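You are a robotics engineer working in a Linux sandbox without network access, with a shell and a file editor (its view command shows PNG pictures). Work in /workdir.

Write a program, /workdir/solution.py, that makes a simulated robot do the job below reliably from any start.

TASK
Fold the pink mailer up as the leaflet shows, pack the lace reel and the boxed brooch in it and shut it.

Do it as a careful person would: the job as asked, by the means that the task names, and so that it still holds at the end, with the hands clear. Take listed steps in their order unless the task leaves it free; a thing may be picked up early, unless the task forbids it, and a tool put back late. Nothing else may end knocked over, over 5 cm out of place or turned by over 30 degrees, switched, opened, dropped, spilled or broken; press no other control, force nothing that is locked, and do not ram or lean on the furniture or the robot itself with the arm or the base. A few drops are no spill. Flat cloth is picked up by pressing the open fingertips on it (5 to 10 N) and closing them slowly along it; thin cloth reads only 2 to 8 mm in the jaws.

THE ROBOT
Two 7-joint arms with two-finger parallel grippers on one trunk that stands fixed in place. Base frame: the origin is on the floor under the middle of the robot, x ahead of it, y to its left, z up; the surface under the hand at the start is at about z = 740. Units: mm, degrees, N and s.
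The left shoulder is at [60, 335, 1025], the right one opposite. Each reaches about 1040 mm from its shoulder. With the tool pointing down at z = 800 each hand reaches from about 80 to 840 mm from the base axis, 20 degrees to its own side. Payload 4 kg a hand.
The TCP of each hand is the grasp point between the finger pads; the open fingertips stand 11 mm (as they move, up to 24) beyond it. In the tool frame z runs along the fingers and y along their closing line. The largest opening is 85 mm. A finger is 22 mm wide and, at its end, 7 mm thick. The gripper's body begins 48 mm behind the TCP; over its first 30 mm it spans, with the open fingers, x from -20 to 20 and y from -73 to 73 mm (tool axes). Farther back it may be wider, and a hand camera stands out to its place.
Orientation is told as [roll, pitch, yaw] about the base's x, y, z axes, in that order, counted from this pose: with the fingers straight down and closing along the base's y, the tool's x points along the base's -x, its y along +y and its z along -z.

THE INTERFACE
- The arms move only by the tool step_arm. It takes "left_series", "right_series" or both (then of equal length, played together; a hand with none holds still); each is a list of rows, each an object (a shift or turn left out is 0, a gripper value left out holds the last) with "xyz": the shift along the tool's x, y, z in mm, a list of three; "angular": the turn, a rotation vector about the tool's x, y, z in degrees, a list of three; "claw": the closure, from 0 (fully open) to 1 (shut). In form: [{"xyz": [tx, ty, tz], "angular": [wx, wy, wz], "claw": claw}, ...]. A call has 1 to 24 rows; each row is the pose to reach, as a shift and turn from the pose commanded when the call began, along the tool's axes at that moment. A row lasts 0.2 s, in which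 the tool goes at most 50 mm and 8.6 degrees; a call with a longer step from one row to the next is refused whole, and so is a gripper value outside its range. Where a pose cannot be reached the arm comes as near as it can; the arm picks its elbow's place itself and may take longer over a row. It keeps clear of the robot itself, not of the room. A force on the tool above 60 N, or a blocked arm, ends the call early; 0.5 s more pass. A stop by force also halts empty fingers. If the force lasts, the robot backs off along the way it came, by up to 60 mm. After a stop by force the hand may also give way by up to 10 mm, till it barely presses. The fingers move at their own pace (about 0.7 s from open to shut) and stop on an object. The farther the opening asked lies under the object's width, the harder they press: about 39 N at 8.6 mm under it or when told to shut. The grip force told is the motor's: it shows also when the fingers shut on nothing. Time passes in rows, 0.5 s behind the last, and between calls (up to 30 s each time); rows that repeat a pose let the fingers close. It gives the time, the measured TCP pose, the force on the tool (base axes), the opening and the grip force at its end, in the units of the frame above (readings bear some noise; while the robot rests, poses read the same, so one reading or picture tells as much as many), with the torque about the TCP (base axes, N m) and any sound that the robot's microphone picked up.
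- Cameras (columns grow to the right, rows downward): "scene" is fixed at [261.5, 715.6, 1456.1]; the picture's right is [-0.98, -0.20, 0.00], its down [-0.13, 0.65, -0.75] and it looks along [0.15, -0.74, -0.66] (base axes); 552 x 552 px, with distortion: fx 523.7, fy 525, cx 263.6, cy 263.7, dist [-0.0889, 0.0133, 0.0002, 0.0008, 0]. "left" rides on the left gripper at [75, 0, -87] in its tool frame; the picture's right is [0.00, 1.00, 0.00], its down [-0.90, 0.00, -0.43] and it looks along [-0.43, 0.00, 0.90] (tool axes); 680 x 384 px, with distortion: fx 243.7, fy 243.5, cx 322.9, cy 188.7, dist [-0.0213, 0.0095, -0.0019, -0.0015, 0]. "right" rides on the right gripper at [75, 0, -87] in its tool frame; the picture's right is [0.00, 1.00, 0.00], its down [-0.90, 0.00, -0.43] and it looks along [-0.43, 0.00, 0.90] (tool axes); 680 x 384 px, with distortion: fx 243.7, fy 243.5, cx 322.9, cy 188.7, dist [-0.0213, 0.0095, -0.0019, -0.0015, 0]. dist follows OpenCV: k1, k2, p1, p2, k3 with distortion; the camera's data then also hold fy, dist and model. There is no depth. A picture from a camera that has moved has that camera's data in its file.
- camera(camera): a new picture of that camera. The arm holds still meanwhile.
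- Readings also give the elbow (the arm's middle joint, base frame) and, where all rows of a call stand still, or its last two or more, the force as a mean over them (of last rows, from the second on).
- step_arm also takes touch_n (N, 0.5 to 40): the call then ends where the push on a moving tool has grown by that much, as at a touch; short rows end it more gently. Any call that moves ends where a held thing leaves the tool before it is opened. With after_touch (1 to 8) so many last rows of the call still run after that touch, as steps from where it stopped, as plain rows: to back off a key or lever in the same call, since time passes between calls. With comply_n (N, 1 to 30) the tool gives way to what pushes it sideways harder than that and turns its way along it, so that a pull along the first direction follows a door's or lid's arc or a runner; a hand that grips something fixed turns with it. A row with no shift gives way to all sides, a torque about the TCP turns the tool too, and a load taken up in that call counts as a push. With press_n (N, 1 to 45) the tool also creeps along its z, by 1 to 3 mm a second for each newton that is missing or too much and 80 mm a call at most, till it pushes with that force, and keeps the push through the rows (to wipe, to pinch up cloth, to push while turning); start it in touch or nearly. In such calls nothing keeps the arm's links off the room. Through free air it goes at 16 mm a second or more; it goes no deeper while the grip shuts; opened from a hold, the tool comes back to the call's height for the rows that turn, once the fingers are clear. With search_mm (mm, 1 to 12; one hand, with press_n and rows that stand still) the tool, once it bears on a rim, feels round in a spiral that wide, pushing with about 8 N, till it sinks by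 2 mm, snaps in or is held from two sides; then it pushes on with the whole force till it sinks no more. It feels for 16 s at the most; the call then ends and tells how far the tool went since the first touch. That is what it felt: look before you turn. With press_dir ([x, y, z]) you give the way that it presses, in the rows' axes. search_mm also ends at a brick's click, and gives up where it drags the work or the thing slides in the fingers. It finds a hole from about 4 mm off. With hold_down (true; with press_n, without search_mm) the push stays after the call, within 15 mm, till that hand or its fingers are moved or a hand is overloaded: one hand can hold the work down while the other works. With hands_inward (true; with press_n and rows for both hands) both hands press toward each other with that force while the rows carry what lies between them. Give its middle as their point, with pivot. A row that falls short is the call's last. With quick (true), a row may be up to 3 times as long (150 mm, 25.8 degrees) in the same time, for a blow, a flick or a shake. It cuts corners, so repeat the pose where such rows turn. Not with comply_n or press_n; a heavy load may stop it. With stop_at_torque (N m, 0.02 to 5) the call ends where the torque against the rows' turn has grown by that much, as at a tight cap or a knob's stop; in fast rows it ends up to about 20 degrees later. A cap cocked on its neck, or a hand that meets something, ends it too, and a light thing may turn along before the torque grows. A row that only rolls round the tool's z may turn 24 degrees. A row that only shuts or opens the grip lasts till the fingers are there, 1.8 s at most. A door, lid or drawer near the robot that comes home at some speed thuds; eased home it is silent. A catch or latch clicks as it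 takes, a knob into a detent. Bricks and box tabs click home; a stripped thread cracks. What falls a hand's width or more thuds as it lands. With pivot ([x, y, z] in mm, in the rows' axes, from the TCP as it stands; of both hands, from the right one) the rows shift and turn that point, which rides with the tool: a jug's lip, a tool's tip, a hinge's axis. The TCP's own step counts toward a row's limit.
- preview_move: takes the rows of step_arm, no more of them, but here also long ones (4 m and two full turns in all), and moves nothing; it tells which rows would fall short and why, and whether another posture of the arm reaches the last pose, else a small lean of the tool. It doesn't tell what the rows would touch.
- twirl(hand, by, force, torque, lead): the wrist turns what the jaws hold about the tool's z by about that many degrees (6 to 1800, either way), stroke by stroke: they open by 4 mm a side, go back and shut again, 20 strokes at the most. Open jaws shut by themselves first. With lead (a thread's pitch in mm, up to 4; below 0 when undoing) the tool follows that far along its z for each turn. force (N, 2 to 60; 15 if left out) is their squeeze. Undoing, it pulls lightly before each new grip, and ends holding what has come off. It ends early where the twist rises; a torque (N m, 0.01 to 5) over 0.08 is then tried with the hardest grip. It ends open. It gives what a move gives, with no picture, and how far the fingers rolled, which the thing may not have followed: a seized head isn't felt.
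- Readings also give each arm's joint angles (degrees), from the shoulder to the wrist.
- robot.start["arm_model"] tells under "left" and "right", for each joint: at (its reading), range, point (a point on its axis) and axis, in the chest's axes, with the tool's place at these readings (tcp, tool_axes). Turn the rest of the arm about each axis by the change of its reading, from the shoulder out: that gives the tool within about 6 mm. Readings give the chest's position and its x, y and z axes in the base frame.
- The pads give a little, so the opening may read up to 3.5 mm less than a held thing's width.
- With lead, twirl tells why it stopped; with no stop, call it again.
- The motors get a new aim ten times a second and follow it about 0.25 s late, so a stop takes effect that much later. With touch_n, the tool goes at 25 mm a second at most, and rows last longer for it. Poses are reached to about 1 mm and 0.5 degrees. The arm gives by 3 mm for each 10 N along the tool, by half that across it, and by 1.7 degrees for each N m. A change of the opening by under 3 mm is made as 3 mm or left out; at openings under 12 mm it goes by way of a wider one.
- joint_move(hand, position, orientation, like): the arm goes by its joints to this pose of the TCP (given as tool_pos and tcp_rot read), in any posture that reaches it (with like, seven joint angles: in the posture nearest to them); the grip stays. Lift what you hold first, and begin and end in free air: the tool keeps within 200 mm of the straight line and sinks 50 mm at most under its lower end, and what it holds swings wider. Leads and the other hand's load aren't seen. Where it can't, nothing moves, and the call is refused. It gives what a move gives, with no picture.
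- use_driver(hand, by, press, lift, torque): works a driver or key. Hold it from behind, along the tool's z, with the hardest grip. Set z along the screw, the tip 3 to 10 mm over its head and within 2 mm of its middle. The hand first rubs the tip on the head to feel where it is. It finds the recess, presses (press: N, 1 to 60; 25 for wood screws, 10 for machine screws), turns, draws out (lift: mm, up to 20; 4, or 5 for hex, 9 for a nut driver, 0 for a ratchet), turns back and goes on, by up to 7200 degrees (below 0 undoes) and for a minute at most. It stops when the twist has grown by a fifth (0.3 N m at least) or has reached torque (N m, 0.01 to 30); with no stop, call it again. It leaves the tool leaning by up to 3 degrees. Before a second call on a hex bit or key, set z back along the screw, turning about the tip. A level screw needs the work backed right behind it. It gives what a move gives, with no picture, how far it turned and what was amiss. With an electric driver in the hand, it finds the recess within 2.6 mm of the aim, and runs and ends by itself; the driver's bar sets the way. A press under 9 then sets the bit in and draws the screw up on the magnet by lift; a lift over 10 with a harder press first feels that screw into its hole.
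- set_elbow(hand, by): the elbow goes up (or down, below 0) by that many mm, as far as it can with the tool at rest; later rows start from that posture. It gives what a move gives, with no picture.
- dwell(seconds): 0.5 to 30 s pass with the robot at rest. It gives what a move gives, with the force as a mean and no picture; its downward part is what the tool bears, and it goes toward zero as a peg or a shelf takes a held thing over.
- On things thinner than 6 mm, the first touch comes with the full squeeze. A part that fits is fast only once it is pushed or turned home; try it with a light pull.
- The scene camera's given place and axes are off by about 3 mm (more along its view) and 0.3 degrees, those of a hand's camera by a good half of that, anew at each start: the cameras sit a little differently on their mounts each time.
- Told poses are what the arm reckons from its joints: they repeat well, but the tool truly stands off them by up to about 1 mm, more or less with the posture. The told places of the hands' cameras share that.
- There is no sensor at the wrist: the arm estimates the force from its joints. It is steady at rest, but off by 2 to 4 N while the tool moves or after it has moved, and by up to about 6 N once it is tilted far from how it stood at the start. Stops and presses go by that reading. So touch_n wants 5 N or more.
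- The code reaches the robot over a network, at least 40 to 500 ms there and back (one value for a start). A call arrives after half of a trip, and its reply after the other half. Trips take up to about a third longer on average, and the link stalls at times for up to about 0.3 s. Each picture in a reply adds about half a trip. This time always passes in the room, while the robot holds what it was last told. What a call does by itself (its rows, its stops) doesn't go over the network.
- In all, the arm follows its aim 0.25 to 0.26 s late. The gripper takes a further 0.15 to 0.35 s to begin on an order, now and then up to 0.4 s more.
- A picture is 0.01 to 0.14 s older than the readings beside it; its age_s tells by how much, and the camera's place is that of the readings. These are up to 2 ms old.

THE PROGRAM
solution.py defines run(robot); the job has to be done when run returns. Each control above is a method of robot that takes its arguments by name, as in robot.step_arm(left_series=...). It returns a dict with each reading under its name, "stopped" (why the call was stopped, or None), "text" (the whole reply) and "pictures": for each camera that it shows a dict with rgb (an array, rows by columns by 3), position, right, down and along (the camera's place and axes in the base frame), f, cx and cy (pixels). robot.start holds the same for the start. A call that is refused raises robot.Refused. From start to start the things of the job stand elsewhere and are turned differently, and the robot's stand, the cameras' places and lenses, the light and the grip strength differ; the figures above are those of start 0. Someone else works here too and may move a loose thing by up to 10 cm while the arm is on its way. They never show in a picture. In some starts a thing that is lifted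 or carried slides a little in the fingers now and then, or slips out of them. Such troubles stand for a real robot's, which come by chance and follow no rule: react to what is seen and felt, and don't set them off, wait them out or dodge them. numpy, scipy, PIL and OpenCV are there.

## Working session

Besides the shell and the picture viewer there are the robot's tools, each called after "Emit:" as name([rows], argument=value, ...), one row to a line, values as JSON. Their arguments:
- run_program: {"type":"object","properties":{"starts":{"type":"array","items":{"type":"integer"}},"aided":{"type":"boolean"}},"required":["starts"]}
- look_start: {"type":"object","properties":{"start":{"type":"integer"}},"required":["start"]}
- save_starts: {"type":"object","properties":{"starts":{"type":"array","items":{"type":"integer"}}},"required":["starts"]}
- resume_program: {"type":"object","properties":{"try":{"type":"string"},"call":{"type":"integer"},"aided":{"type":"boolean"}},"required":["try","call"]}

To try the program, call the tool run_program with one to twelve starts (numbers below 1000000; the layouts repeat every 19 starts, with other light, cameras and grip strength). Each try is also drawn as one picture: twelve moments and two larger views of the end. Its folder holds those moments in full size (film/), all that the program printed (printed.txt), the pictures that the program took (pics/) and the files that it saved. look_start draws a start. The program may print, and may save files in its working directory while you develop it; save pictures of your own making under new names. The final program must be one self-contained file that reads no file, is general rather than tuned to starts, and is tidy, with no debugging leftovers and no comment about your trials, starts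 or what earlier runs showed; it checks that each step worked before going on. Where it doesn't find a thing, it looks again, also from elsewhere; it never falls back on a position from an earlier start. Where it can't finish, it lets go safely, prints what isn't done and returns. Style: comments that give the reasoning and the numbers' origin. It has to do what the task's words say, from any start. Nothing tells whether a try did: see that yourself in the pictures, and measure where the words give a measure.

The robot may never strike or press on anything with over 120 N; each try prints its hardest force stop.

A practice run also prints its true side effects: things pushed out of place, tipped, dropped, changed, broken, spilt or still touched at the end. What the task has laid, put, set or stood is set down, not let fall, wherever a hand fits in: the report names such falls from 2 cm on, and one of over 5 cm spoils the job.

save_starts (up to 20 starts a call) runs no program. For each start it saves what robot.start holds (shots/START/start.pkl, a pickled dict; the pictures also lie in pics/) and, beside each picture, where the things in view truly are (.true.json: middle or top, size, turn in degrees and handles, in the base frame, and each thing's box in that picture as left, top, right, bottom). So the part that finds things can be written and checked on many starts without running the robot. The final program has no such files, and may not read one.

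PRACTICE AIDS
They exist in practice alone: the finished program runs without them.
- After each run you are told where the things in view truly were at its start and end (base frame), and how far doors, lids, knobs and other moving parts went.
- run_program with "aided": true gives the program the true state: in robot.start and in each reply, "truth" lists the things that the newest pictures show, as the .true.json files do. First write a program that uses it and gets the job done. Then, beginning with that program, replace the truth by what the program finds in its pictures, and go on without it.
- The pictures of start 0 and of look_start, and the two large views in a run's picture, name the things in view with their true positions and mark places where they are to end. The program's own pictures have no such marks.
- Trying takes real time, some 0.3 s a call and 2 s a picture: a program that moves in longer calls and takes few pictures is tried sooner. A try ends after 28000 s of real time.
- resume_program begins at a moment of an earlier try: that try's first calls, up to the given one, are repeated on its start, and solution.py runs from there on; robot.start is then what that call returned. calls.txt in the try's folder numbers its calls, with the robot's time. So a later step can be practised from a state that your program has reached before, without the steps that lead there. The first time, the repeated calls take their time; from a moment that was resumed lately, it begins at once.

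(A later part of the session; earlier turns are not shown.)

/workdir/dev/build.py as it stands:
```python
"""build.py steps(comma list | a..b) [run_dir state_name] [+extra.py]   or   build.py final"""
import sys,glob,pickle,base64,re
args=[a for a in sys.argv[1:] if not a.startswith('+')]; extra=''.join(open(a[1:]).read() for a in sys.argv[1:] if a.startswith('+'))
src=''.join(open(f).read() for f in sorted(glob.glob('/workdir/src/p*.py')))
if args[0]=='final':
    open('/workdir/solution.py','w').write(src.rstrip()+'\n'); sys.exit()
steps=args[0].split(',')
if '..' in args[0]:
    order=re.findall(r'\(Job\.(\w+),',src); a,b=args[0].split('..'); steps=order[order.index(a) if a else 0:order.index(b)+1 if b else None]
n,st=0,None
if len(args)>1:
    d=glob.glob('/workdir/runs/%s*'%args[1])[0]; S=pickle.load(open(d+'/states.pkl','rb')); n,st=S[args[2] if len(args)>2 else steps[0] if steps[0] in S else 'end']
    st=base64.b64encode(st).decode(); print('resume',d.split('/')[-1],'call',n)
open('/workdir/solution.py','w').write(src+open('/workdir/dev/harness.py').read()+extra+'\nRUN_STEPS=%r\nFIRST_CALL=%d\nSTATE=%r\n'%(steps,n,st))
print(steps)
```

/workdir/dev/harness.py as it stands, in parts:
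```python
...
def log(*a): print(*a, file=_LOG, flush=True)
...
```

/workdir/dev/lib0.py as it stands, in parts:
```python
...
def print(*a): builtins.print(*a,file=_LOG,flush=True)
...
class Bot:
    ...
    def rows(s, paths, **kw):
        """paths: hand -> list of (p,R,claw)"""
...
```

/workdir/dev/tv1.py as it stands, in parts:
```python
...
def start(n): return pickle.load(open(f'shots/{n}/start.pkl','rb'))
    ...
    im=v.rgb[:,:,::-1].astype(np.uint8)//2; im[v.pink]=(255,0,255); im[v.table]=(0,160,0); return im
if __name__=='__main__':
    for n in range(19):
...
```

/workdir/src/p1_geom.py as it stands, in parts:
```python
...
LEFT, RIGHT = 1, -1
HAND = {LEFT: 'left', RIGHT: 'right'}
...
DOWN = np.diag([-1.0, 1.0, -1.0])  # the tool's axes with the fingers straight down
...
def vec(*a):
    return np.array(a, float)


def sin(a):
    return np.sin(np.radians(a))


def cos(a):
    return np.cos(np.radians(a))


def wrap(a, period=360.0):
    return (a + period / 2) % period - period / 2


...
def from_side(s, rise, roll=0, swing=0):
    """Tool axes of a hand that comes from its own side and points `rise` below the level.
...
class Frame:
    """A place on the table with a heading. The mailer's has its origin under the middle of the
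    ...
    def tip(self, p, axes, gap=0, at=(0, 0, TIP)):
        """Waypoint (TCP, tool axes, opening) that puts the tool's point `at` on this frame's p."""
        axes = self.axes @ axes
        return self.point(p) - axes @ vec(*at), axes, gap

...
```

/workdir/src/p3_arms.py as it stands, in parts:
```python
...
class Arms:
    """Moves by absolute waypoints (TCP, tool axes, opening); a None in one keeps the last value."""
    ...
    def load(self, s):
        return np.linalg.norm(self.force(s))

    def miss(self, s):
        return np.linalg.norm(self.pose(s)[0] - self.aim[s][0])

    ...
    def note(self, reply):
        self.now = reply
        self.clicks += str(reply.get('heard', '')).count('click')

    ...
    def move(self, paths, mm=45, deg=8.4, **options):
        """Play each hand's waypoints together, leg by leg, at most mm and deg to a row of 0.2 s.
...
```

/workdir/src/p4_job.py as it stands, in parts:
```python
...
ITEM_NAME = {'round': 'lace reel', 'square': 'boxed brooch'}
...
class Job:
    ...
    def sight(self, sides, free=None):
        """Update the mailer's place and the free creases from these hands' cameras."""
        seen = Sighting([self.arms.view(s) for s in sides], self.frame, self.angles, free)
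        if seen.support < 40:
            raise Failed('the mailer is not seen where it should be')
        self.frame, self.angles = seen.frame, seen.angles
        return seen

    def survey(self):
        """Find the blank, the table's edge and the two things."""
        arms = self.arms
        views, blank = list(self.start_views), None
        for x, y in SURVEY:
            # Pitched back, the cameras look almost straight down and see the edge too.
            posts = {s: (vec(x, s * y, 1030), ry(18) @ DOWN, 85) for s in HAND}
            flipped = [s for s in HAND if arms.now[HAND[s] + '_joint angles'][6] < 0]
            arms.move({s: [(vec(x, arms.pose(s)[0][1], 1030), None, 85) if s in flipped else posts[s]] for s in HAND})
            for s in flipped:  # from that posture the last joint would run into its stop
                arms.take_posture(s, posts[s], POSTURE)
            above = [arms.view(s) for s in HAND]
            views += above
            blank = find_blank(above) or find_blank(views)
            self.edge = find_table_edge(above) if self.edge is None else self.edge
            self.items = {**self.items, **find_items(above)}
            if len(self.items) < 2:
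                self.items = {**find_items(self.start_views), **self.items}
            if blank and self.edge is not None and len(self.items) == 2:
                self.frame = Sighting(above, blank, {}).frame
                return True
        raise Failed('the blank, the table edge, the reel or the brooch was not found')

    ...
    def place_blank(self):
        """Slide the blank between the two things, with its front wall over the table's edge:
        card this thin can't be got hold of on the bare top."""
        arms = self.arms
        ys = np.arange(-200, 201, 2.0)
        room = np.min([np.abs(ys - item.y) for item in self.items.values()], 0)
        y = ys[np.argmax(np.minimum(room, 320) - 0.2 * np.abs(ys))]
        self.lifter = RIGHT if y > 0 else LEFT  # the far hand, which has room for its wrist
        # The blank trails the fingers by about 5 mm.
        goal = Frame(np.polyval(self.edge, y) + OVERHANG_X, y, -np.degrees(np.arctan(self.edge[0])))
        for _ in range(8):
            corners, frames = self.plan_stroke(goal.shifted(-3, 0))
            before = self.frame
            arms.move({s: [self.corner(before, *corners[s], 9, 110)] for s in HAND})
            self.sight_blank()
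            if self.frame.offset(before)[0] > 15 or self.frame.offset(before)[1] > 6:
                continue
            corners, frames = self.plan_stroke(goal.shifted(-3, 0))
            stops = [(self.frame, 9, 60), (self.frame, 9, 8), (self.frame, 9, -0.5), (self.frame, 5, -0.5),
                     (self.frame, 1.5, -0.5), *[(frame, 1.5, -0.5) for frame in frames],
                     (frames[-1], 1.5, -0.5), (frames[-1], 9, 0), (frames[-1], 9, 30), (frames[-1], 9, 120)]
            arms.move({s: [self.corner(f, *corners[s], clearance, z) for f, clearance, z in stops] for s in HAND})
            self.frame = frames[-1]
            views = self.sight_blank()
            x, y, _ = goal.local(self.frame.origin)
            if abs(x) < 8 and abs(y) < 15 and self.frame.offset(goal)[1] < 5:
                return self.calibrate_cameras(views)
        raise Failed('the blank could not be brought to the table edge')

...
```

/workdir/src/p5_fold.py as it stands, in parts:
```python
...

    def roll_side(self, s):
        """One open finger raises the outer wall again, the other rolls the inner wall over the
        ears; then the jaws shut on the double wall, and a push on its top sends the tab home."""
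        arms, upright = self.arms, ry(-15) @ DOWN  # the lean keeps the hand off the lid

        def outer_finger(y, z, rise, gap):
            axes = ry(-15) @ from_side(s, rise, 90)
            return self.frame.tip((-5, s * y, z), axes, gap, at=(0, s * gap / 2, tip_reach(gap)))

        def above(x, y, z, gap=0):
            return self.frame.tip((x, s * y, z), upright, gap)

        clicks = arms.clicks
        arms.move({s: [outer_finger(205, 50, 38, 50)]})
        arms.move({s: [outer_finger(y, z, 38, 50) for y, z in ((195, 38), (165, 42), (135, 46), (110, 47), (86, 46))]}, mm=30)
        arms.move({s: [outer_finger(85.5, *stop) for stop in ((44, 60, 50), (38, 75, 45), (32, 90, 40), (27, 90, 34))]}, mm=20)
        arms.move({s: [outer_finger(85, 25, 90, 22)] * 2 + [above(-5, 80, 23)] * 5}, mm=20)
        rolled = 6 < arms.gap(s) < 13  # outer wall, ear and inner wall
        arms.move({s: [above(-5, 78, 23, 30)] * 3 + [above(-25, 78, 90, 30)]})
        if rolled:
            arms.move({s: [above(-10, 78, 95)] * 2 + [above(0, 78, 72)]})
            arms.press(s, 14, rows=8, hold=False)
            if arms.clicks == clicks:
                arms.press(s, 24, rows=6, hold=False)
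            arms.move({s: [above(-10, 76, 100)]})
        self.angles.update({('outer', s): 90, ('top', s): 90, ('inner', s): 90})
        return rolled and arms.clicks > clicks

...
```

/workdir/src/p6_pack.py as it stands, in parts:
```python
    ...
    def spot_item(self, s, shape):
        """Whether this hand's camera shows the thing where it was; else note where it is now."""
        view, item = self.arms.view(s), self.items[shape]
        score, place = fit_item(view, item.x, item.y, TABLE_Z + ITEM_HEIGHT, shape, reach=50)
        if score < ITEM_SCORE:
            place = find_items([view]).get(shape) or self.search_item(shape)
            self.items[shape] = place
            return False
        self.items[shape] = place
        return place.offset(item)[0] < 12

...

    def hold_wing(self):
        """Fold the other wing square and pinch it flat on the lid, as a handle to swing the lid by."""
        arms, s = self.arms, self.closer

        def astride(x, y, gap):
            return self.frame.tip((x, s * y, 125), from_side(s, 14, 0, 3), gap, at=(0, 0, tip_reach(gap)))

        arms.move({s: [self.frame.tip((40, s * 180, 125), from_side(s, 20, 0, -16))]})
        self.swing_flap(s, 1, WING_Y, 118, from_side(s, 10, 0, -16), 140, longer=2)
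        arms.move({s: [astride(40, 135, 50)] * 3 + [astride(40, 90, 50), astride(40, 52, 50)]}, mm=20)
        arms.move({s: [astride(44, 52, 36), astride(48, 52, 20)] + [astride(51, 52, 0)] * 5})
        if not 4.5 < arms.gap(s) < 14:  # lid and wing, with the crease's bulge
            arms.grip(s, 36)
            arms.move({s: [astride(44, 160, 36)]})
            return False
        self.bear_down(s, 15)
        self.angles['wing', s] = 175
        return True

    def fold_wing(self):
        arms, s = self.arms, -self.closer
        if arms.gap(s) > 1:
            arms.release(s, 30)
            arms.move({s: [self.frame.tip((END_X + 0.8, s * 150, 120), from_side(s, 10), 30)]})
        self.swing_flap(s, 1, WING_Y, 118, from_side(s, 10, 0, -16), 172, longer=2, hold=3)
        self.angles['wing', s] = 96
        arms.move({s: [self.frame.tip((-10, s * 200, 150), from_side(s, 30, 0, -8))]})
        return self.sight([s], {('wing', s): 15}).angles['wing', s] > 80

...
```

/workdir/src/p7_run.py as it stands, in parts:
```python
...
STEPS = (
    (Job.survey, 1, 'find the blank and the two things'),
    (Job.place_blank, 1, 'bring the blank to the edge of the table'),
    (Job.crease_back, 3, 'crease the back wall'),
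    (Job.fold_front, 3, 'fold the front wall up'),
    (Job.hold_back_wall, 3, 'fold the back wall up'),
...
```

View /workdir/v/a.png

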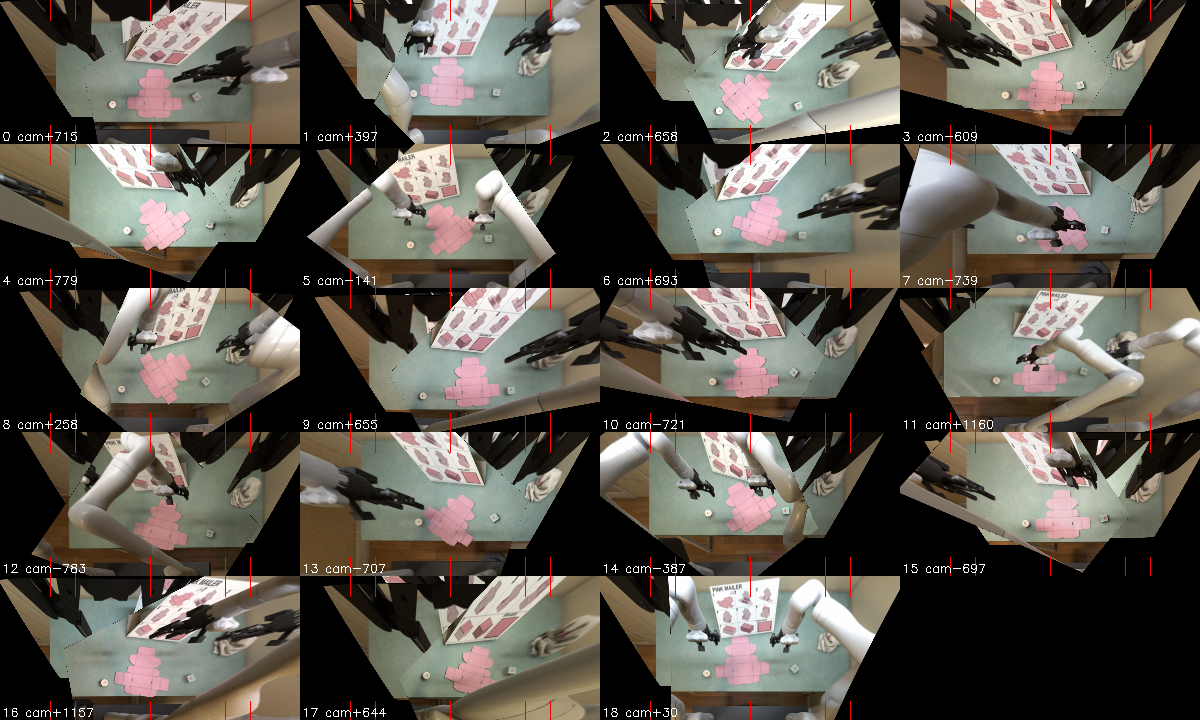

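```bash
cd /workdir; cat > dev/x1.py <<'EOF'

def run(robot):
    a=Arms(robot); F=Frame(450,80,0); R=RIGHT; rec=[]
    def rep(t,s=R):
        o=a.now; log(t,'t%.1f'%o['time'],'J',np.round(o[HAND[s]+'_joint angles']).astype(int),'E',np.round(o[HAND[s]+'_elbow']).astype(int),'miss %.0f'%a.miss(s))
        rec.append((t,{k:v for k,v in o.items() if k!='pictures'}))
    def go(t,*w,**k): a.move({R:list(w)},**k); rep(t)
    rep('start')
    a.move({LEFT:[(vec(400,450,1050),None,None)]})
    go('post',F.tip((-10,-215,100),from_side(R,40,0,-8)))
    go('still',*[(None,None,None)]*10)
    go('ast160',F.tip((52,-160,115),from_side(R,10),36))
    go('ast59',F.tip((52,-59,115),from_side(R,10),36))
    go('ast160',F.tip((52,-160,115),from_side(R,10),36))
    go('sw',F.tip((84,-150,125),from_side(R,10,0,-16)))
    go('in',F.tip((40,-35,118),from_side(R,10,0,-16)))
    go('out',F.tip((21,-145,125),from_side(R,10,0,-16)))
    go('still',*[(None,None,None)]*10)
    o=robot.set_elbow(hand='right',by=120); a.note(o); rep('set'); log(o['text'][:400])
    o=robot.set_elbow(hand='right',by=200); a.note(o); rep('set'); log(o['text'][:400])
    go('still',*[(None,None,None)]*10)
    go('in',F.tip((40,-35,118),from_side(R,10,0,-16)))
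    go('out',F.tip((21,-145,125),from_side(R,10,0,-16)))
    go('in',F.tip((40,-35,118),from_side(R,10,0,-16)))
    go('out',F.tip((21,-145,125),from_side(R,10,0,-16)))
    go('post',F.tip((-10,-215,100),from_side(R,40,0,-8)))
    go('down',F.tip((-10,-215,140),DOWN))
    go('post',F.tip((-10,-215,100),from_side(R,40,0,-8)))
    G=Frame(471,-14,0)
    try: a.move({R:[G.tip((88,-10,60),from_side(R,52,90,65))],LEFT:[(vec(400,350,1050),None,None)]})
    except Failed: pass
    rep('hold'); rep('left',LEFT); log(a.now['text'][:900])
    pickle.dump(rec,open('rec.pkl','wb'))
EOF
python dev/build.py survey +dev/x1.py
```

```text
['survey']
```

Emit:
run_program(starts=[0], aided=true)

```text
start 0: the program ran to its end; ended at 47 s after 21 calls; force stops 0; side effects: none; picture: runs/058_start0/film.png
truly, at the start (base frame, mm): pink mailer middle [376.0, -24.0, 741.0], turned -91.0 degrees; lace reel middle [366.0, 316.0, 749.0], turned -76.0 degrees; pink mailer inside top [380.0, -24.0, 743.0], turned -91.0 degrees; boxed brooch middle [427.0, -339.0, 749.0], turned 124.0 degrees; pink mailer right back ear middle [455.0, -128.0, 741.0], turned to 0.0 degrees (shut 90.0, open 0.0); pink mailer right inner wall middle [373.0, -208.0, 741.0], turned to -0.0 degrees (shut 90.0, open 0.0); pink mailer right lid wing middle [538.0, -122.0, 741.0], turned to 0.0 degrees (shut 90.0, open 0.0); pink mailer right wall top middle [373.0, -174.0, 741.0], turned to -0.0 degrees (shut 90.0, open 0.0); pink mailer left inner wall middle [379.0, 160.0, 741.0], turned to -0.0 degrees (shut 90.0, open 0.0); pink mailer left wall top middle [378.0, 126.0, 741.0], turned to -0.0 degrees (shut 90.0, open 0.0); pink mailer left back ear middle [459.0, 77.0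, 741.0], turned to 0.0 degrees (shut 90.0, open 0.0); pink mailer left outer wall middle [378.0, 91.0, 741.0], turned to -0.0 degrees (shut 90.0, open 0.0); pink mailer right outer wall middle [374.0, -139.0, 741.0], turned to -0.0 degrees (shut 90.0, open 0.0); pink mailer left lid wing middle [542.0, 68.0, 741.0], turned to 0.0 degrees (shut 90.0, open 0.0); pink mailer left front ear middle [296.0, 80.0, 741.0], turned to -0.0 degrees (shut 90.0, open 0.0); pink mailer back wall middle [459.0, -26.0, 741.0], turned to -0.0 degrees (shut 90.0, open 0.0)
truly, at the end (base frame, mm): pink mailer middle [376.0, -24.0, 741.0], turned -91.0 degrees; lace reel middle [366.0, 316.0, 749.0], turned -76.0 degrees; pink mailer inside top [380.0, -24.0, 743.0], turned -91.0 degrees; boxed brooch middle [427.0, -339.0, 749.0], turned 124.0 degrees; pink mailer lid middle [540.0, -27.0, 741.0], turned to -0.0 degrees (shut 90.0, open 0.0); pink mailer tuck flap middle [618.0, -28.0, 741.0], turned to -0.0 degrees (shut 90.0, open 0.0); pink mailer right lid wing middle [538.0, -122.0, 741.0], turned to 0.0 degrees (shut 90.0, open 0.0); pink mailer back wall middle [459.0, -26.0, 741.0], turned to -0.0 degrees (shut 90.0, open 0.0); pink mailer left lid wing middle [542.0, 68.0, 741.0], turned to 0.0 degrees (shut 90.0, open 0.0); pink mailer right back ear middle [455.0, -128.0, 741.0], turned to 0.0 degrees (shut 90.0, open 0.0); pink mailer left back ear middle [459.0, 77.0, 741.0], turned to 0.0 degrees (shut 90.0, open 0.0); pink mailer right outer wall middle [374.0, -139.0, 741.0], turned to -0.0 degrees (shut 90.0, open 0.0); mailer leaflet middle [792.0, -9.0, 873.0], turned -96.0 degrees; pink mailer right wall top middle [373.0, -174.0, 741.0], turned to -0.0 degrees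 (shut 90.0, open 0.0); pink mailer left outer wall middle [378.0, 91.0, 741.0], turned to -0.0 degrees (shut 90.0, open 0.0); pink mailer right inner wall middle [373.0, -208.0, 741.0], turned to -0.0 degrees (shut 90.0, open 0.0)
truly, parts that move: pink mailer right back ear turns from 90 (shut) to 0 (open) degrees: 0 at the start, 0 to 0 on the way, 0 at the end; pink mailer right inner wall turns from 90 (shut) to 0 (open) degrees: -0 at the start, -0 to -0 on the way, -0 at the end; pink mailer right lid wing turns from 90 (shut) to 0 (open) degrees: 0 at the start, 0 to 0 on the way, 0 at the end; pink mailer right wall top turns from 90 (shut) to 0 (open) degrees: -0 at the start, -0 to -0 on the way, -0 at the end; pink mailer left inner wall turns from 90 (shut) to 0 (open) degrees: -0 at the start, -0 to -0 on the way, -0 at the end; pink mailer left wall top turns from 90 (shut) to 0 (open) degrees: -0 at the start, -0 to -0 on the way, -0 at the end; pink mailer left back ear turns from 90 (shut) to 0 (open) degrees: 0 at the start, 0 to 0 on the way, 0 at the end; pink mailer left outer wall turns from 90 (shut) to 0 (open) degrees: -0 at the start, -0 to -0 on the way, -0 at the end
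```

```bash
cd /workdir && dev/L | cut -c1-1000
```

```text
/workdir/runs/058_start0
start t0.0 J [-24  30 -59  84  25  80 144] E [ 243 -420 1393] miss 0
post t6.8 J [-47  56 -57 124 -22  17 110] E [ 287 -588 1267] miss 1
still t9.6 J [-47  56 -57 124 -22  18 110] E [ 287 -588 1268] miss 1
ast160 t11.4 J [-47  87 -63 102 -18  37 123] E [ 341 -642 1050] miss 0
ast59 t12.9 J [-36  91 -68 103 -20  23 122] E [ 397 -582 1022] miss 1
ast160 t14.4 J [-47  87 -63 102 -18  36 123] E [ 341 -642 1051] miss 1
sw t15.8 J [-51  93 -70 115 -30  10 134] E [ 319 -662 1010] miss 1
in t17.2 J [-38 108 -81 122 -27 -17 136] E [ 371 -584  899] miss 1
out t18.7 J [-55  98 -71 126 -26   0 134] E [ 290 -678  971] miss 0
still t21.5 J [-55  98 -71 126 -26   0 134] E [ 290 -678  973] miss 1
set t22.7 J [-55  98 -71 126 -26   0 134] E [ 290 -678  973] miss 1
time: 22.7
left_tool_pos: [400.4, 448.9, 1050.1]
left_tcp_rot: [0.1, 0.0, 0.1]
left_force: [0.3, 1.4, -1.0]
left_ft_torque: [-0.23, 0.06, 0.0]
left_finger_gap: 85.3
left_finger_force: 0.0
left_joint angles: [-73.9, 22.3, -75.4, 95.8, 22.0, 79.1, 175.2]
left_elbow: [93.0, 481.0, 1416.1]
right_tool_pos: [463.9, -88.3, 869.1]
right_tcp_rot: [-0.6, 79.9, -106.7]
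right_force: [-0.6, 2.6, 4.5]
right_ft_
set t23.8 J [-55  98 -71 126 -26   0 134] E [ 290 -678  973] miss 1
time: 23.8
left_tool_pos: [400.4, 448.9, 1050.1]
left_tcp_rot: [0.1, 0.0, 0.1]
left_force: [0.3, 1.5, -1.1]
left_ft_torque: [-0.26, 0.08, 0.02]
left_finger_gap: 85.3
left_finger_force: 0.1
left_joint angles: [-73.9, 22.3, -75.4, 95.8, 22.0, 79.1, 175.2]
left_elbow: [93.0, 481.0, 1416.1]
right_tool_pos: [463.9, -88.3, 869.1]
right_tcp_rot: [-0.6, 79.9, -106.7]
right_force: [-0.6, 2.9, 4.4]
right_ft
still t26.6 J [-55  98 -71 126 -26   0 134] E [ 290 -678  973] miss 1
in t28.1 J [-38 108 -81 122 -26 -17 136] E [ 372 -583  900] miss 1
out t29.5 J [-55  98 -71 126 -26   0 134] E [ 290 -679  971] miss 1
in t31.0 J [-38 108 -81 122 -28 -17 137] E [ 371 -583  898] miss 0
out t32.4 J [-55  98 -71 126 -27   0 135] E [ 290 -678  971] miss 0
post t34.0 J [-45  53 -52 124 -36  19 124] E [ 289 -570 1284] miss 1
down t37.7 J [  1  31 -39 102  23  56 131] E [ 272 -334 1389] miss 0
post t41.2 J [-45  53 -53 124 -34  19 122] E [ 289 -572 1283] miss 1
hold t47.1 J [   3   99 -129   38   82  117  176] E [ 476 -325  961] miss 26
left t47.1 J [-66  27 -88  99  27  82 154] E [ 124  503 1403] miss 11
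time: 47.1
left_tool_pos: [400.2, 360.5, 1049.9]
left_tcp_rot: [0.1, 0.0, 0.1]
left_force: [-0.1, 0.9, -0.1]
left_ft_torque: [-0.16, 0.11, 0.05]
left_finger_gap: 85.3
left_finger_force: 0.0
left_joint angles: [-66.2, 26.8, -88.3, 98.7, 27.2, 81.5, 153.7]
left_elbow: [124.2, 503.1, 1403.1]
right_tool_pos: [553.1, -46.9, 824.0]
right_tcp_rot: [43.9, 7.9, 48.5]
right_force: [-1.3, 2.4, 2.2]
right_ft_torque: [-0.38, -0.42, 0.12]
right_finger_gap: 0.0
right_finger_force: 31.1
right_joint angles: [2.9, 99.4, -128.9, 37.8, 81.7, 117.2, 175.7]
right_elbow: [475.9, -325.0, 961.1]
right hand out of reach, approached as far as the arm can: row 16 (row 16: joint 6, 7 at its end (1 is at the shoulder); short by 5.0 mm and 3.0 degrees)
left joints allow a turn about the tool's z of: [60.0, -360.0]
right joints allow a turn about the tool's z of: [360.0, 0.0]
chest position: [-0.1, -0.1, 1024.9]
chest 
```

```bash
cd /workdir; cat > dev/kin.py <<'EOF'
import pickle,numpy as np
from scipy.spatial.transform import Rotation as Rot
_M=pickle.load(open('/workdir/shots/0/start.pkl','rb'))['arm_model']
CH=np.array([0,0,1025.])
def rod(a,t):
    K=np.array([[0,-a[2],a[1]],[a[2],0,-a[0]],[-a[1],a[0],0]]); return np.eye(3)+np.sin(t)*K+(1-np.cos(t))*K@K
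class Kin:
    def __init__(s,h):
        m=_M[h]; s.q0=np.radians(m['at']); s.P=np.array(m['point'])+CH; s.A=np.array(m['axis']); s.A/=np.linalg.norm(s.A,axis=1)[:,None]
        s.t=np.array(m['tcp'])+CH; s.R=Rot.from_matrix(np.array(m['tool_axes']).T).as_matrix(); s.lim=np.radians(m['range'])
    def fk(s,q):
        R,t=np.eye(3),np.zeros(3); P=[];A=[]
        for i in range(7):
            P.append(R@s.P[i]+t); A.append(R@s.A[i]); Q=rod(s.A[i],q[i]-s.q0[i]); t=t+R@(s.P[i]-Q@s.P[i]); R=R@Q
        p=R@s.t+t; P=np.array(P);A=np.array(A)
        return p,R@s.R,np.vstack([np.cross(A,p-P).T/1000,A.T]),P
    def step(s,q,p,R,W=np.ones(7),it=6):
        for _ in range(it):
            p0,R0,J,P=s.fk(q); e=np.r_[(p-p0)/1000,Rot.from_matrix(R@R0.T).as_rotvec()]
            if np.abs(e).max()<2e-4: break
            w=W.copy()
            for k in range(3):
                d=(w[:,None]*J.T)@np.linalg.solve((J*w)@J.T+1e-6*np.eye(6),e); d*=min(1,.3/np.abs(d).max())
                bad=((q+d>s.lim[:,1])&(d>0)|(q+d<s.lim[:,0])&(d<0))&(w>0)
                if not bad.any(): break
                w[bad]=0
            q=np.clip(q+d,*s.lim.T)
        return q
EOF
cat > /tmp/k.py <<'EOF'
exec(open('dev/kin.py').read()); exec(open('src/p1_geom.py').read())
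np.set_printoptions(suppress=True,precision=0,linewidth=200)
rec=pickle.load(open('runs/058_start0/rec.pkl','rb')); K=Kin('right')
def pose(o): return vec(*o['right_tool_pos']),Rotation.from_euler('xyz',o['right_tcp_rot'],degrees=True).as_matrix()@DOWN
def sim(q,a,b,W):
    rv=Rotation.from_matrix(a[1].T@b[1]).as_rotvec()
    for f in np.linspace(0,1,21)[1:]: q=K.step(q,a[0]+f*(b[0]-a[0]),a[1]@Rotation.from_rotvec(f*rv).as_matrix(),W)
    return q
for (_,a),(t,b) in zip(rec,rec[1:]):
    q=sim(np.radians(a['right_joint angles']),pose(a),pose(b),np.ones(7))
    print(t,np.degrees(q),vec(*b['right_joint angles']),K.fk(q)[3][3],vec(*b['right_elbow']),np.linalg.norm(K.fk(np.radians(b['right_joint angles']))[0]-pose(b)[0]).round())
EOF
python /tmp/k.py
```

```text
post [-47.  56. -57. 124. -22.  17. 110.] [-47.  56. -57. 124. -22.  17. 110.] [ 287. -588. 1267.] [ 287. -588. 1267.] 0.0
still [-47.  55. -57. 124. -22.  17. 110.] [-47.  56. -57. 124. -22.  18. 110.] [ 287. -588. 1268.] [ 287. -588. 1268.] 0.0
ast160 [-47.  87. -63. 102. -18.  37. 122.] [-47.  87. -63. 102. -18.  37. 123.] [ 341. -642. 1049.] [ 341. -642. 1050.] 1.0
ast59 [-35.  91. -67. 103. -21.  23. 124.] [-36.  91. -68. 103. -20.  23. 122.] [ 397. -582. 1024.] [ 397. -582. 1022.] 1.0
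ast160 [-47.  88. -63. 102. -17.  36. 122.] [-47.  87. -63. 102. -18.  36. 123.] [ 340. -643. 1048.] [ 341. -642. 1051.] 0.0
sw [-51.  94. -71. 115. -23.  10. 127.] [-51.  93. -70. 115. -30.  10. 134.] [ 317. -663. 1003.] [ 319. -662. 1010.] 1.0
in [-38. 108. -81. 122. -26. -17. 136.] [-38. 108. -81. 122. -27. -17. 136.] [ 371. -584.  899.] [ 371. -584.  899.] 1.0
out [-55.  98. -71. 126. -29.  -0. 137.] [-55.  98. -71. 126. -26.  -0. 134.] [ 290. -678.  970.] [ 290. -678.  971.] 0.0
still [-55.  98. -71. 126. -26.   0. 134.] [-55.  98. -71. 126. -26.   0. 134.] [ 290. -678.  973.] [ 290. -678.  973.] 0.0
set [-55.  98. -71. 126. -26.   0. 134.] [-55.  98. -71. 126. -26.   0. 134.] [ 290. -678.  973.] [ 290. -678.  973.] 1.0
set [-55.  98. -71. 126. -26.   0. 134.] [-55.  98. -71. 126. -26.   0. 134.] [ 290. -678.  973.] [ 290. -678.  973.] 1.0
still [-55.  98. -71. 126. -26.   0. 134.] [-55.  98. -71. 126. -26.   0. 134.] [ 290. -678.  973.] [ 290. -678.  973.] 0.0
in [-38. 108. -80. 122. -24. -16. 133.] [-38. 108. -81. 122. -26. -17. 136.] [ 373. -584.  904.] [ 372. -583.  900.] 1.0
out [-55.  98. -71. 126. -29.  -0. 137.] [-55.  98. -71. 126. -26.   0. 134.] [ 290. -679.  971.] [ 290. -679.  971.] 0.0
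in [-37. 107. -80. 122. -24. -16. 133.] [-38. 108. -81. 122. -28. -17. 137.] [ 374. -584.  905.] [ 371. -583.  898.] 0.0
out [-55.  98. -71. 126. -30.  -0. 138.] [-55.  98. -71. 126. -27.  -0. 135.] [ 290. -678.  971.] [ 290. -678.  971.] 0.0
post [-46.  54. -54. 124. -32.  18. 120.] [-45.  53. -52. 124. -36.  19. 124.] [ 289. -577. 1278.] [ 289. -570. 1284.] 1.0
down [  2.  30. -37. 102.  22.  55. 132.] [  1.  31. -39. 102.  23.  56. 131.] [ 269. -330. 1390.] [ 272. -334. 1389.] 1.0
post [-45.  53. -53. 124. -35.  19. 122.] [-45.  53. -53. 124. -34.  19. 122.] [ 289. -571. 1283.] [ 289. -572. 1283.] 0.0
hold [  -1.   97. -115.   42.   68.  111.  174.] [   3.   99. -129.   38.   82.  117.  176.] [ 478. -352.  980.] [ 476. -325.  961.] 1.0
left [   2.  100. -129.   39.   81.  117.  175.] [   3.   99. -129.   38.   82.  117.  176.] [ 476. -328.  960.] [ 476. -325.  961.] 1.0
```

```bash
cd /workdir && cat > dev/fake.py <<'EOF'
"""Kinematic dry run of the whole job: python dev/fake.py [layouts] [+extra.py] [-v]"""
import glob,json,sys,traceback,warnings
exec(open('/workdir/dev/kin.py').read())
exec(''.join(open(f).read() for f in sorted(glob.glob('/workdir/src/p*.py'))))
np.set_printoptions(suppress=True,precision=0,linewidth=220)
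EDGES=[230,280,180,330,380,280,330,330,280,230,330,330,280,330,380,330,230,230,280]
def truth(n):
    T={}
    for f in glob.glob(f'/workdir/shots/{n}/pics/*.true.json'):
        for t in json.load(open(f))['things']: T[t['name']]=t
    return T
def segdist(a,b,c,d):
    t=np.linspace(0,1,9)[:,None]; return np.linalg.norm((a+t*(b-a))[:,None]-(c+t*(d-c)),axis=2).min()
class Fake:
    class Refused(Exception): pass
    def __init__(s,n):
        S=pickle.load(open(f'/workdir/shots/{n}/start.pkl','rb')); s.K={h:Kin(h) for h in HAND.values()}
        s.q={h:np.radians(S[h+'_joint angles']) for h in s.K}; s.cmd={h:s.K[h].fk(s.q[h])[:2] for h in s.K}; s.g={h:85 for h in s.K}; s.t=0; s.rows=[]; s.step=''
        s.start=dict(s.reply(),pictures={})
    def reply(s):
        o={'stopped':None,'heard':'click','time':s.t}
        for h in s.K:
            p,R,_,P=s.K[h].fk(s.q[h])
            o.update({h+'_tool_pos':p,h+'_tcp_rot':Rot.from_matrix(R@DOWN.T).as_euler('xyz',degrees=True),h+'_force':[0,0,0],h+'_finger_gap':s.g[h],h+'_finger_force':0,h+'_joint angles':np.degrees(s.q[h]),h+'_elbow':P[3]})
        return o
    def note(s):
        fr=[f for f in traceback.extract_stack() if f.filename=='<string>' and f.name not in ('move','play','press','grip','release')][-1]
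        r={'step':s.step,'line':'%s:%d'%(fr.name,fr.lineno)}
        for h in s.K:
            p,R,_,P=s.K[h].fk(s.q[h]); r[h]=(np.degrees(s.q[h]),P[3],P[5],p,np.linalg.norm(p-s.cmd[h][0])+3*np.degrees(Rot.from_matrix(R.T@s.cmd[h][1]).magnitude()),R)
        s.rows.append(r)
    def step_arm(s,left_series=None,right_series=None,**k):
        S={h:v for h,v in (('left',left_series),('right',right_series)) if v}; c0=dict(s.cmd)
        for i in range(len(list(S.values())[0])):
            for h,v in S.items():
                p,R=c0[h]; r=v[i]; new=(p+R@r['xyz'],R@Rot.from_rotvec(r['angular'],degrees=True).as_matrix())
                old=s.cmd[h]; rv=Rot.from_matrix(old[1].T@new[1]).as_rotvec()
                assert np.linalg.norm(new[0]-old[0])<=50 and np.degrees(np.linalg.norm(rv))<=8.6,'row too long'
                for f in (.5,1): s.q[h]=s.K[h].step(s.q[h],old[0]+f*(new[0]-old[0]),old[1]@Rot.from_rotvec(f*rv).as_matrix())
                s.cmd[h]=new
                if 'claw' in r: s.g[h]=85*(1-r['claw'])
            s.t+=.2; s.note()
        s.t+=.8
        return s.reply()
    def dwell(s,seconds): s.t+=seconds; return s.reply()
    def joint_move(s,hand,position,orientation,like):
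        s.cmd[hand]=(vec(*position),Rot.from_euler('xyz',orientation,degrees=True).as_matrix()@DOWN)
        s.q[hand]=s.K[hand].step(np.radians(like),*s.cmd[hand],it=100); s.t+=15; s.note(); return s.reply()
    def set_elbow(s,hand,by):
        K=s.K[hand]; q=s.q[hand]; z1=K.fk(q)[3][3][2]+by
        for _ in range(400):
            _,_,J,P=K.fk(q); nv=np.linalg.svd(J)[2][-1]*.02; dz=K.fk(q+nv)[3][3][2]-P[3][2]
            q2=K.step(q+nv*np.sign(dz*by),*s.cmd[hand]); z=K.fk(q2)[3][3][2]
            if (z-P[3][2])*np.sign(by)<.05 or (z-z1)*by>0: break
            q=q2
        s.q[hand]=q; s.t+=2; s.note(); return s.reply()
class Seen: pass
def install(job,n):
    T=truth(n); m=T['pink mailer']; blank=Frame(*m['centre'][:2],wrap(m['yaw']+90))
    items={k:Frame(*T[v]['centre'][:2],wrap(T[v]['yaw'],90) if k=='square' else 0) for k,v in ITEM_NAME.items()}
    G=globals(); job.arms.view=lambda s:None
    G['find_blank']=lambda v:job.frame or blank; G['find_table_edge']=lambda v:vec(0,EDGES[n]); G['find_items']=lambda v:items
    def sighting(v,frame,angles,free=None):
        r=Seen(); r.frame,r.angles,r.support=frame,dict(angles),500; return r
    G['Sighting']=sighting; G['calibrate']=lambda v,f:(job.arms.mounts,f,900)
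    G['fit_item']=lambda v,x,y,z,shape,reach=0:(1,Frame(x,y,items[shape].yaw))
    job.arms.gap=lambda s:{'hold_wing':6,'roll_side':9,'pick_up':53,'fold_wing':3}.get(traceback.extract_stack()[-2].name,3)
    Arms.miss=lambda self,s:0; Arms.settle=lambda self,s:self.strained.discard(s)
    if 'take_posture' in Arms.__dict__ and not hasattr(Arms,'_tp'):
        Arms._tp=Arms.take_posture
        def tp(self,s,w,j): self._tp(s,w,j); self.aim[s]=w[:2]
        Arms.take_posture=tp
def dry(n):
    r=Fake(n); job=Job(r); install(job,n); r.job=job; r.fail=''
    try:
        for f,_,_ in STEPS:
            r.step=f.__name__
            if not f(job): r.fail+=' !'+r.step
    except Exception as e: r.fail+=' %s: %r'%(r.step,e); r.tb=traceback.format_exc()
    return r
def report(n):
    r=dry(n); j=r.job; T=truth(n); y0=T['pink mailer']['centre'][1]; out='%d edge %d y0 %d lifter %d closer %d t%.0f%s'%(n,EDGES[n],y0,j.lifter,j.closer,r.t,r.fail)
    steps=list(dict.fromkeys(x['step'] for x in r.rows)); bad=[]
    for st in steps:
        R=[x for x in r.rows if x['step']==st]; t=''
        for s,h in HAND.items():
            Q=np.array([x[h][0] for x in R]); E=np.array([x[h][1] for x in R]); W=np.array([x[h][2] for x in R]); M=np.array([x[h][4] for x in R]); lim=np.degrees(r.K[h].lim)
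            mg=np.minimum(Q-lim[:,0],lim[:,1]-Q).min(0); ey=max((s*E[:,1]).max(),(s*W[:,1]).max()); wall=(780+s*y0)-ey
            u=''
            if (wall<WALL and (s==RIGHT or BOTH)) or VERB: u+=' wall%.0f'%wall
            if E[:,2].min()<860 or VERB: u+=' ez%.0f'%E[:,2].min()
            if M.max()>2: u+=' MISS%.0f@%s'%(M.max(),R[M.argmax()]['line'])
            if mg.min()<3: u+=' lim%s'%(np.flatnonzero(mg<3)+1)
            if VERB: u+=' J%s'%Q[-1]
            if u: t+=' %s:%s'%(h[0],u)
        d=min(min(segdist(x['left'][a],x['left'][a+1] if a==1 else x['left'][3]-110*x['left'][5][:,2],x['right'][b],x['right'][b+1] if b==1 else x['right'][3]-110*x['right'][5][:,2]) for a in (1,2) for b in (1,2)) for x in R[::2])
        if d<115: t+=' ARMS%.0f'%d
        if t: bad.append(st+t)
    return out+''.join(('\n   ' if VERB else ' | ')+b for b in bad)
VERB='-v' in sys.argv; BOTH='-b' in sys.argv; WALL=130
for a in sys.argv[1:]:
    if a[0]=='+': exec(open(a[1:]).read())
if __name__=='__main__':
    from multiprocessing import Pool
    ns=[int(a) for a in sys.argv[1:] if a.isdigit()] or range(19)
    for o in Pool().imap(report,ns): print(o)
EOF
nproc; time python dev/fake.py 11 -v
```

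```text
2
11 edge 330 y0 93 lifter -1 closer 1 t283
   survey l: wall497 ez1400 J[-11.  27. -43.  84.   9.  91. 148.] r: wall311 ez1383 J[-12.  28. -44.  84.  10.  91. 147.]
   place_blank l: wall364 ez1299 J[-44.  37. -37. 114. -25.  47. 121.] r: wall225 ez1316 J[-29.  38. -46. 118. -27.  30. 105.]
   crease_back l: wall213 ez964 lim[7] J[ -50.   91. -110.  102.   60.   82.  133.] r: wall243 ez1332 J[ 40.  32. -20.  95.  13.  55. 116.]
   fold_front l: wall222 ez961 J[-37. 100. -95. 113.  82.  63. 115.] r: wall291 ez1333 J[-17.  30. -47. 119. -13.  27. 123.]
   hold_back_wall l: wall180 ez959 J[ -58.   90. -103.  108.   53.   72.   94.] r: wall110 ez1036 J[-34.  87. -57. 110. -32.  15. 137.]
   move_in l: wall135 ez1028 J[-75.  88. -91. 114.  49.  56.  55.] r: wall118 ez1051 J[-30.  84. -55. 103. -33.  21. 133.]
   first_ears l: wall133 ez910 J[-75.  87. -90. 114.  48.  55.  56.] r: wall140 ez1074 J[-30.  84. -55. 103. -33.  21. 133.]
   first_raise l: wall134 ez935 J[-75.  87. -90. 114.  47.  55.  56.] r: wall113 ez1019 J[-30.  83. -54. 103. -33.  21. 133.]
   first_roll l: wall134 ez878 J[-17.  68. -96. 120.  83.  88.  76.] r: wall144 ez1078 J[-30.  83. -54. 103. -33.  21. 133.]
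   change_hands l: wall258 ez1084 J[-37.  82. -90. 125.  82.  56.   3.] r: wall86 ez1078 J[-46.  52. -51. 124. -35.  21. 123.]
   second_ears l: wall286 ez1090 J[-37.  82. -90. 125.  82.  56.   3.] r: wall41 ez967 J[-45.  52. -51. 124. -36.  21. 125.]
   second_raise l: wall234 ez1036 J[-36.  82. -89. 125.  83.  57.   2.] r: wall68 ez1155 J[-44.  50. -48. 124. -43.  23. 131.]
   second_roll l: wall291 ez1092 J[-36.  82. -89. 125.  83.  57.   2.] r: wall58 ez1171 lim[7] J[ 65.  32.  25. 105.  -5.  35. 139.]
   let_go_of_box l: wall143 ez959 J[ -72.  100. -104.  114.   60.   69.   44.] r: wall291 ez1355 J[ -5.  38.   8. 125. -76.  58. 161.]
   pack_reel l: wall145 ez973 J[ -35.   80. -116.  111.   71.  110.   98.] r: wall291 ez1355 J[ -5.  38.   8. 125. -76.  58. 161.]
   pack_brooch l: wall295 ez1101 J[ -35.   80. -116.  111.   71.  110.   98.] r: wall295 ez1258 J[ 39.  24.  17. 105.  -9.  52. 162.]
   hold_lid l: wall159 ez909 J[ -70.  107. -112.  114.   65.   78.   39.] r: wall268 ez1218 J[ -0.  62.  -3. 105. -88.  77. 167.]
   hold_wing l: wall167 ez783 lim[2] J[ -51.  117. -107.   99.   54.   62.   59.] r: wall351 ez1223 J[ -0.  62.  -3. 105. -88.  77. 167.]
   fold_wing l: wall241 ez842 J[ -51.  117. -107.   99.   54.   62.   59.] r: wall273 ez1171 MISS21@swing_flap:907 lim[6 7] J[ 27.  54.  63. 127. -84. 108. 169.]
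   tuck_in l: wall197 ez783 lim[2] J[-80. 125. -95. 116.  56.  55. 127.] r: wall276 ez1148 MISS23@tuck_in:1223 lim[6 7] J[ 62.  54.  63. 116. -98.  86. 138.]
   shut_lid l: wall129 ez789 lim[2] J[-75.  83. -86. 114.  43.  52.  61.] r: wall291 ez1249 J[ 31.  56.  64. 127. -85. 100. 167.]
   clear_hands l: wall153 ez1140 J[-67.  54. -99. 104.  33.  73.  54.] r: wall311 ez1295 J[ 63.  38.  93. 110. -58.  93. 134.]
real	0m2.140s
user	0m2.262s
sys	0m0.050s
```

```bash
cd /workdir && sed -i 's/WALL=130/WALL=80/' dev/fake.py && time python dev/fake.py | cut -c1-900
```

```text
0 edge 230 y0 -24 lifter 1 closer 1 t268 | crease_back r: lim[7] | hold_back_wall l: lim[7] | second_ears l: lim[7] | second_roll l: lim[7] | hold_wing l: lim[7] | fold_wing r: lim[7] | tuck_in l: lim[7] r: lim[7] | shut_lid l: lim[7]
1 edge 280 y0 30 lifter 1 closer 1 t269 | crease_back r: lim[7] | move_in r: wall60 | first_ears r: wall30 | first_raise r: wall26 | first_roll r: wall19 | second_roll l: lim[7] | let_go_of_box r: wall22 | pack_reel l: lim[7] r: wall22 | pack_brooch l: lim[7] r: wall27 | hold_lid l: lim[7] r: wall19 | hold_wing l: ez852 lim[7] | fold_wing r: wall12 | tuck_in l: lim[7] r: wall18 | shut_lid l: lim[7] r: wall25 | clear_hands r: wall44
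2 edge 180 y0 73 lifter 1 closer 1 t286 | place_blank l: lim[4] r: lim[4] | crease_back l: lim[4] r: wall56 lim[7] | fold_front l: lim[4] r: wall78 | hold_back_wall l: ez843 MISS53@hold_back_wall:854 lim[4] r: wall-12 MISS155@hold_back_wall:866 lim[4] | move_in r: wall-19 | first_ears r: wall-30 | first_raise r: wall-32 | first_roll r: wall-32 | let_go_of_box r: wall-32 | pack_reel r: wall-32 | pack_brooch r: wall-28 | hold_lid r: wall-30 | hold_wing r: wall39 | fold_wing r: wall-36 | tuck_in r: wall-31 | shut_lid r: wall-24 | clear_hands r: wall-5
3 edge 330 y0 31 lifter -1 closer 1 t268 | crease_back l: lim[7] | second_roll r: lim[7] | pack_brooch r: lim[7] | hold_wing l: ez788 lim[2] | fold_wing l: ez843 r: wall63 ez858 lim[7] | tuck_in l: ez784 lim[2] r: lim[7] | shut_lid l: ez786 lim[2]
4 edge 380 y0 -117 lifter 1 closer 1 t284 | crease_back r: MISS51@crease_back:797 lim[7] | fold_front r: ez858 | hold_back_wall r: ez845 | first_ears r: ez795 lim[2] | first_raise r: ez844 | first_roll r: ez806 | second_roll l: lim[7] | pack_brooch r: lim[6] | hold_lid r: ez799 lim[2 6] | hold_wing l: lim[7] r: ez802 | fold_wing r: ez782 lim[2] | tuck_in l: MISS84@tuck_in:1225 lim[5 6 7] r: ez790 lim[2] | shut_lid l: MISS84@shut_lid:1237 lim[6 7]
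5 edge 280 y0 -24 lifter -1 closer 1 t269 | crease_back l: lim[7] | second_roll r: lim[7] | pack_brooch r: lim[7] | hold_wing l: lim[7] | fold_wing r: lim[7] | tuck_in l: lim[7] r: lim[7] | shut_lid l: lim[7]
6 edge 330 y0 -63 lifter 1 closer 1 t269 | crease_back r: lim[7] | hold_back_wall l: lim[7] | second_ears l: lim[7] | second_roll l: lim[7] | pack_reel l: lim[7] | pack_brooch l: lim[7] | hold_lid l: lim[7] r: ez796 lim[2] | hold_wing l: MISS28@swing_flap:907 lim[6 7] r: ez801 lim[2] | fold_wing r: ez783 lim[2] | tuck_in l: MISS220@swing:1208 lim[5 6 7] r: ez806 | shut_lid l: MISS68@shut_lid:1237 lim[6 7] | clear_hands l: lim[6]
7 edge 330 y0 -148 lifter 1 closer 1 t295 | crease_back r: lim[7] | first_roll r: ez840 | second_ears l: lim[7] | second_roll l: lim[7] | pack_reel l: lim[7] | hold_lid r: ez786 lim[2] | hold_wing l: MISS8@swing_flap:907 lim[6 7] r: ez790 lim[2] | fold_wing r: ez783 lim[2] | tuck_in l: MISS135@swing:1208 lim[5 6 7] r: ez797 lim[2] | shut_lid l: MISS88@shut_lid:1237 lim[5 6 7]
8 edge 280 y0 -64 lifter 1 closer 1 t286 | crease_back r: lim[7] | hold_back_wall l: lim[7] | second_ears l: lim[7] | second_roll l: lim[7] | hold_wing l: MISS33@swing_flap:907 lim[6 7] | tuck_in l: MISS191@swing:1208 lim[5 6 7] | shut_lid l: MISS65@shut_lid:1237 lim[5 6 7]
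9 edge 230 y0 -171 lifter 1 closer 1 t284 | crease_back r: lim[7] | hold_back_wall l: lim[7] | move_in l: lim[7] | second_ears l: ez859 lim[7] | second_roll l: lim[7] | hold_wing l: ez793 lim[2 7] | tuck_in l: lim[7] | shut_lid l: lim[7]
10 edge 330 y0 -13 lifter 1 closer 1 t268 | crease_back r: lim[7] | move_in r: wall64 | first_ears r: wall60 | first_raise r: wall58 | first_roll r: wall61 | second_roll l: lim[7] | let_go_of_box r: wall66 | pack_reel l: lim[7] r: wall66 | pack_brooch l: lim[7] r: wall72 | hold_lid l: lim[7] r: wall63 ez825 | hold_wing l: MISS29@swing_flap:907 lim[6 7] r: ez831 | fold_wing r: wall61 ez827 | tuck_in l: MISS223@swing:1208 lim[5 6 7] r: wall71 ez859 | shut_lid l: MISS70@shut_lid:1237 lim[5 6 7] r: wall61 | clear_hands l: lim[6] r: wall71
11 edge 330 y0 93 lifter -1 closer 1 t283 | crease_back l: lim[7] | second_ears r: wall41 | second_raise r: wall68 | second_roll r: wall58 lim[7] | hold_wing l: ez783 lim[2] | fold_wing l: ez842 r: MISS21@swing_flap:907 lim[6 7] | tuck_in l: ez783 lim[2] r: MISS23@tuck_in:1223 lim[6 7] | shut_lid l: ez789 lim[2]
12 edge 280 y0 -80 lifter 1 closer 1 t284 | crease_back r: lim[7] | hold_back_wall l: lim[7] | move_in l: lim[7] | second_ears l: ez857 lim[7] | second_roll l: lim[7] | pack_reel l: lim[7] | hold_lid r: ez854 | hold_wing l: MISS23@swing_flap:907 lim[6 7] r: ez859 | fold_wing r: ez852 | tuck_in l: MISS134@swing:1208 lim[5 6 7] | shut_lid l: MISS89@shut_lid:1237 lim[5 6 7]
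13 edge 330 y0 12 lifter 1 closer 1 t269 | crease_back r: lim[7] | hold_back_wall r: wall77 | move_in r: wall32 | first_ears r: wall30 | first_raise r: wall30 | first_roll r: wall31 | second_roll l: lim[7] | let_go_of_box r: wall38 | pack_reel l: lim[7] r: wall38 | pack_brooch l: lim[7] r: wall44 | hold_lid l: lim[7] r: wall33 ez833 | hold_wing l: MISS23@swing_flap:907 lim[6 7] r: ez838 | fold_wing r: wall32 ez833 | tuck_in l: MISS206@swing:1208 lim[5 6 7] r: wall40 ez858 | shut_lid l: MISS67@shut_lid:1237 lim[5 6 7] r: wall31 | clear_hands l: lim[6] r: wall40
14 edge 380 y0 -11 lifter -1 closer 1 t269 | crease_back l: MISS62@crease_back:799 lim[6 7] | fold_front l: ez790 lim[2] | hold_back_wall l: ez782 lim[2] | move_in l: ez798 lim[2] | first_ears l: ez782 lim[2] | first_raise l: ez822 | first_roll l: ez815 | second_roll r: lim[7] | pack_reel l: lim[6] | pack_brooch l: lim[6] r: lim[7] | hold_wing l: ez783 lim[2] | fold_wing l: ez843 r: lim[7] | tuck_in l: ez783 lim[2] | shut_lid l: ez784 lim[2]
15 edge 330 y0 -109 lifter 1 closer 1 t284 | crease_back r: lim[7] | hold_back_wall r: ez859 | first_ears r: ez817 | first_raise r: ez857 | first_roll r: ez807 | second_roll l: lim[7] | pack_brooch r: lim[6] | hold_lid r: ez783 lim[2 6] | hold_wing l: lim[6 7] r: ez787 lim[2] | fold_wing r: ez783 lim[2] | tuck_in l: MISS107@swing:1208 lim[5 6 7] r: ez795 lim[2] | shut_lid l: MISS87@shut_lid:1237 lim[5 6 7]
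16 edge 230 y0 75 lifter -1 closer 1 t269 | hold_back_wall r: wall63 lim[7] | move_in r: wall76 lim[7] | second_ears r: wall22 lim[7] | second_roll r: wall36 lim[7] | pack_reel l: lim[4] | fold_wing r: wall9 ez845 lim[7] | tuck_in l: lim[6] r: wall58 lim[7] | shut_lid l: lim[6]
17 edge 230 y0 -170 lifter 1 closer 1 t285 | crease_back r: lim[7] | hold_back_wall l: ez858 lim[7] | move_in l: lim[7] | second_ears l: ez856 lim[7] | second_roll l: lim[7] | hold_wing l: MISS23@swing_flap:907 lim[6 7] | tuck_in l: MISS132@swing:1208 lim[5 6 7] | shut_lid l: MISS90@shut_lid:1237 lim[5 6 7]
18 edge 280 y0 60 lifter 1 closer 1 t268 | crease_back r: lim[7] | hold_back_wall l: lim[7] r: wall67 | move_in r: wall38 | first_ears r: wall11 | first_raise r: wall1 | first_roll r: wall-0 | second_ears l: lim[7] | second_roll l: lim[7] | let_go_of_box r: wall-1 | pack_reel l: lim[7] r: wall-1 | pack_brooch l: lim[7] r: wall7 | hold_lid l: lim[7] r: wall-3 | hold_wing l: lim[7] r: wall76 | fold_wing r: wall-13 | tuck_in l: lim[7] r: wall-6 | shut_lid l: lim[7] r: wall12 | clear_hands r: wall35
real	0m19.757s
user	0m38.176s
sys	0m0.274s
```

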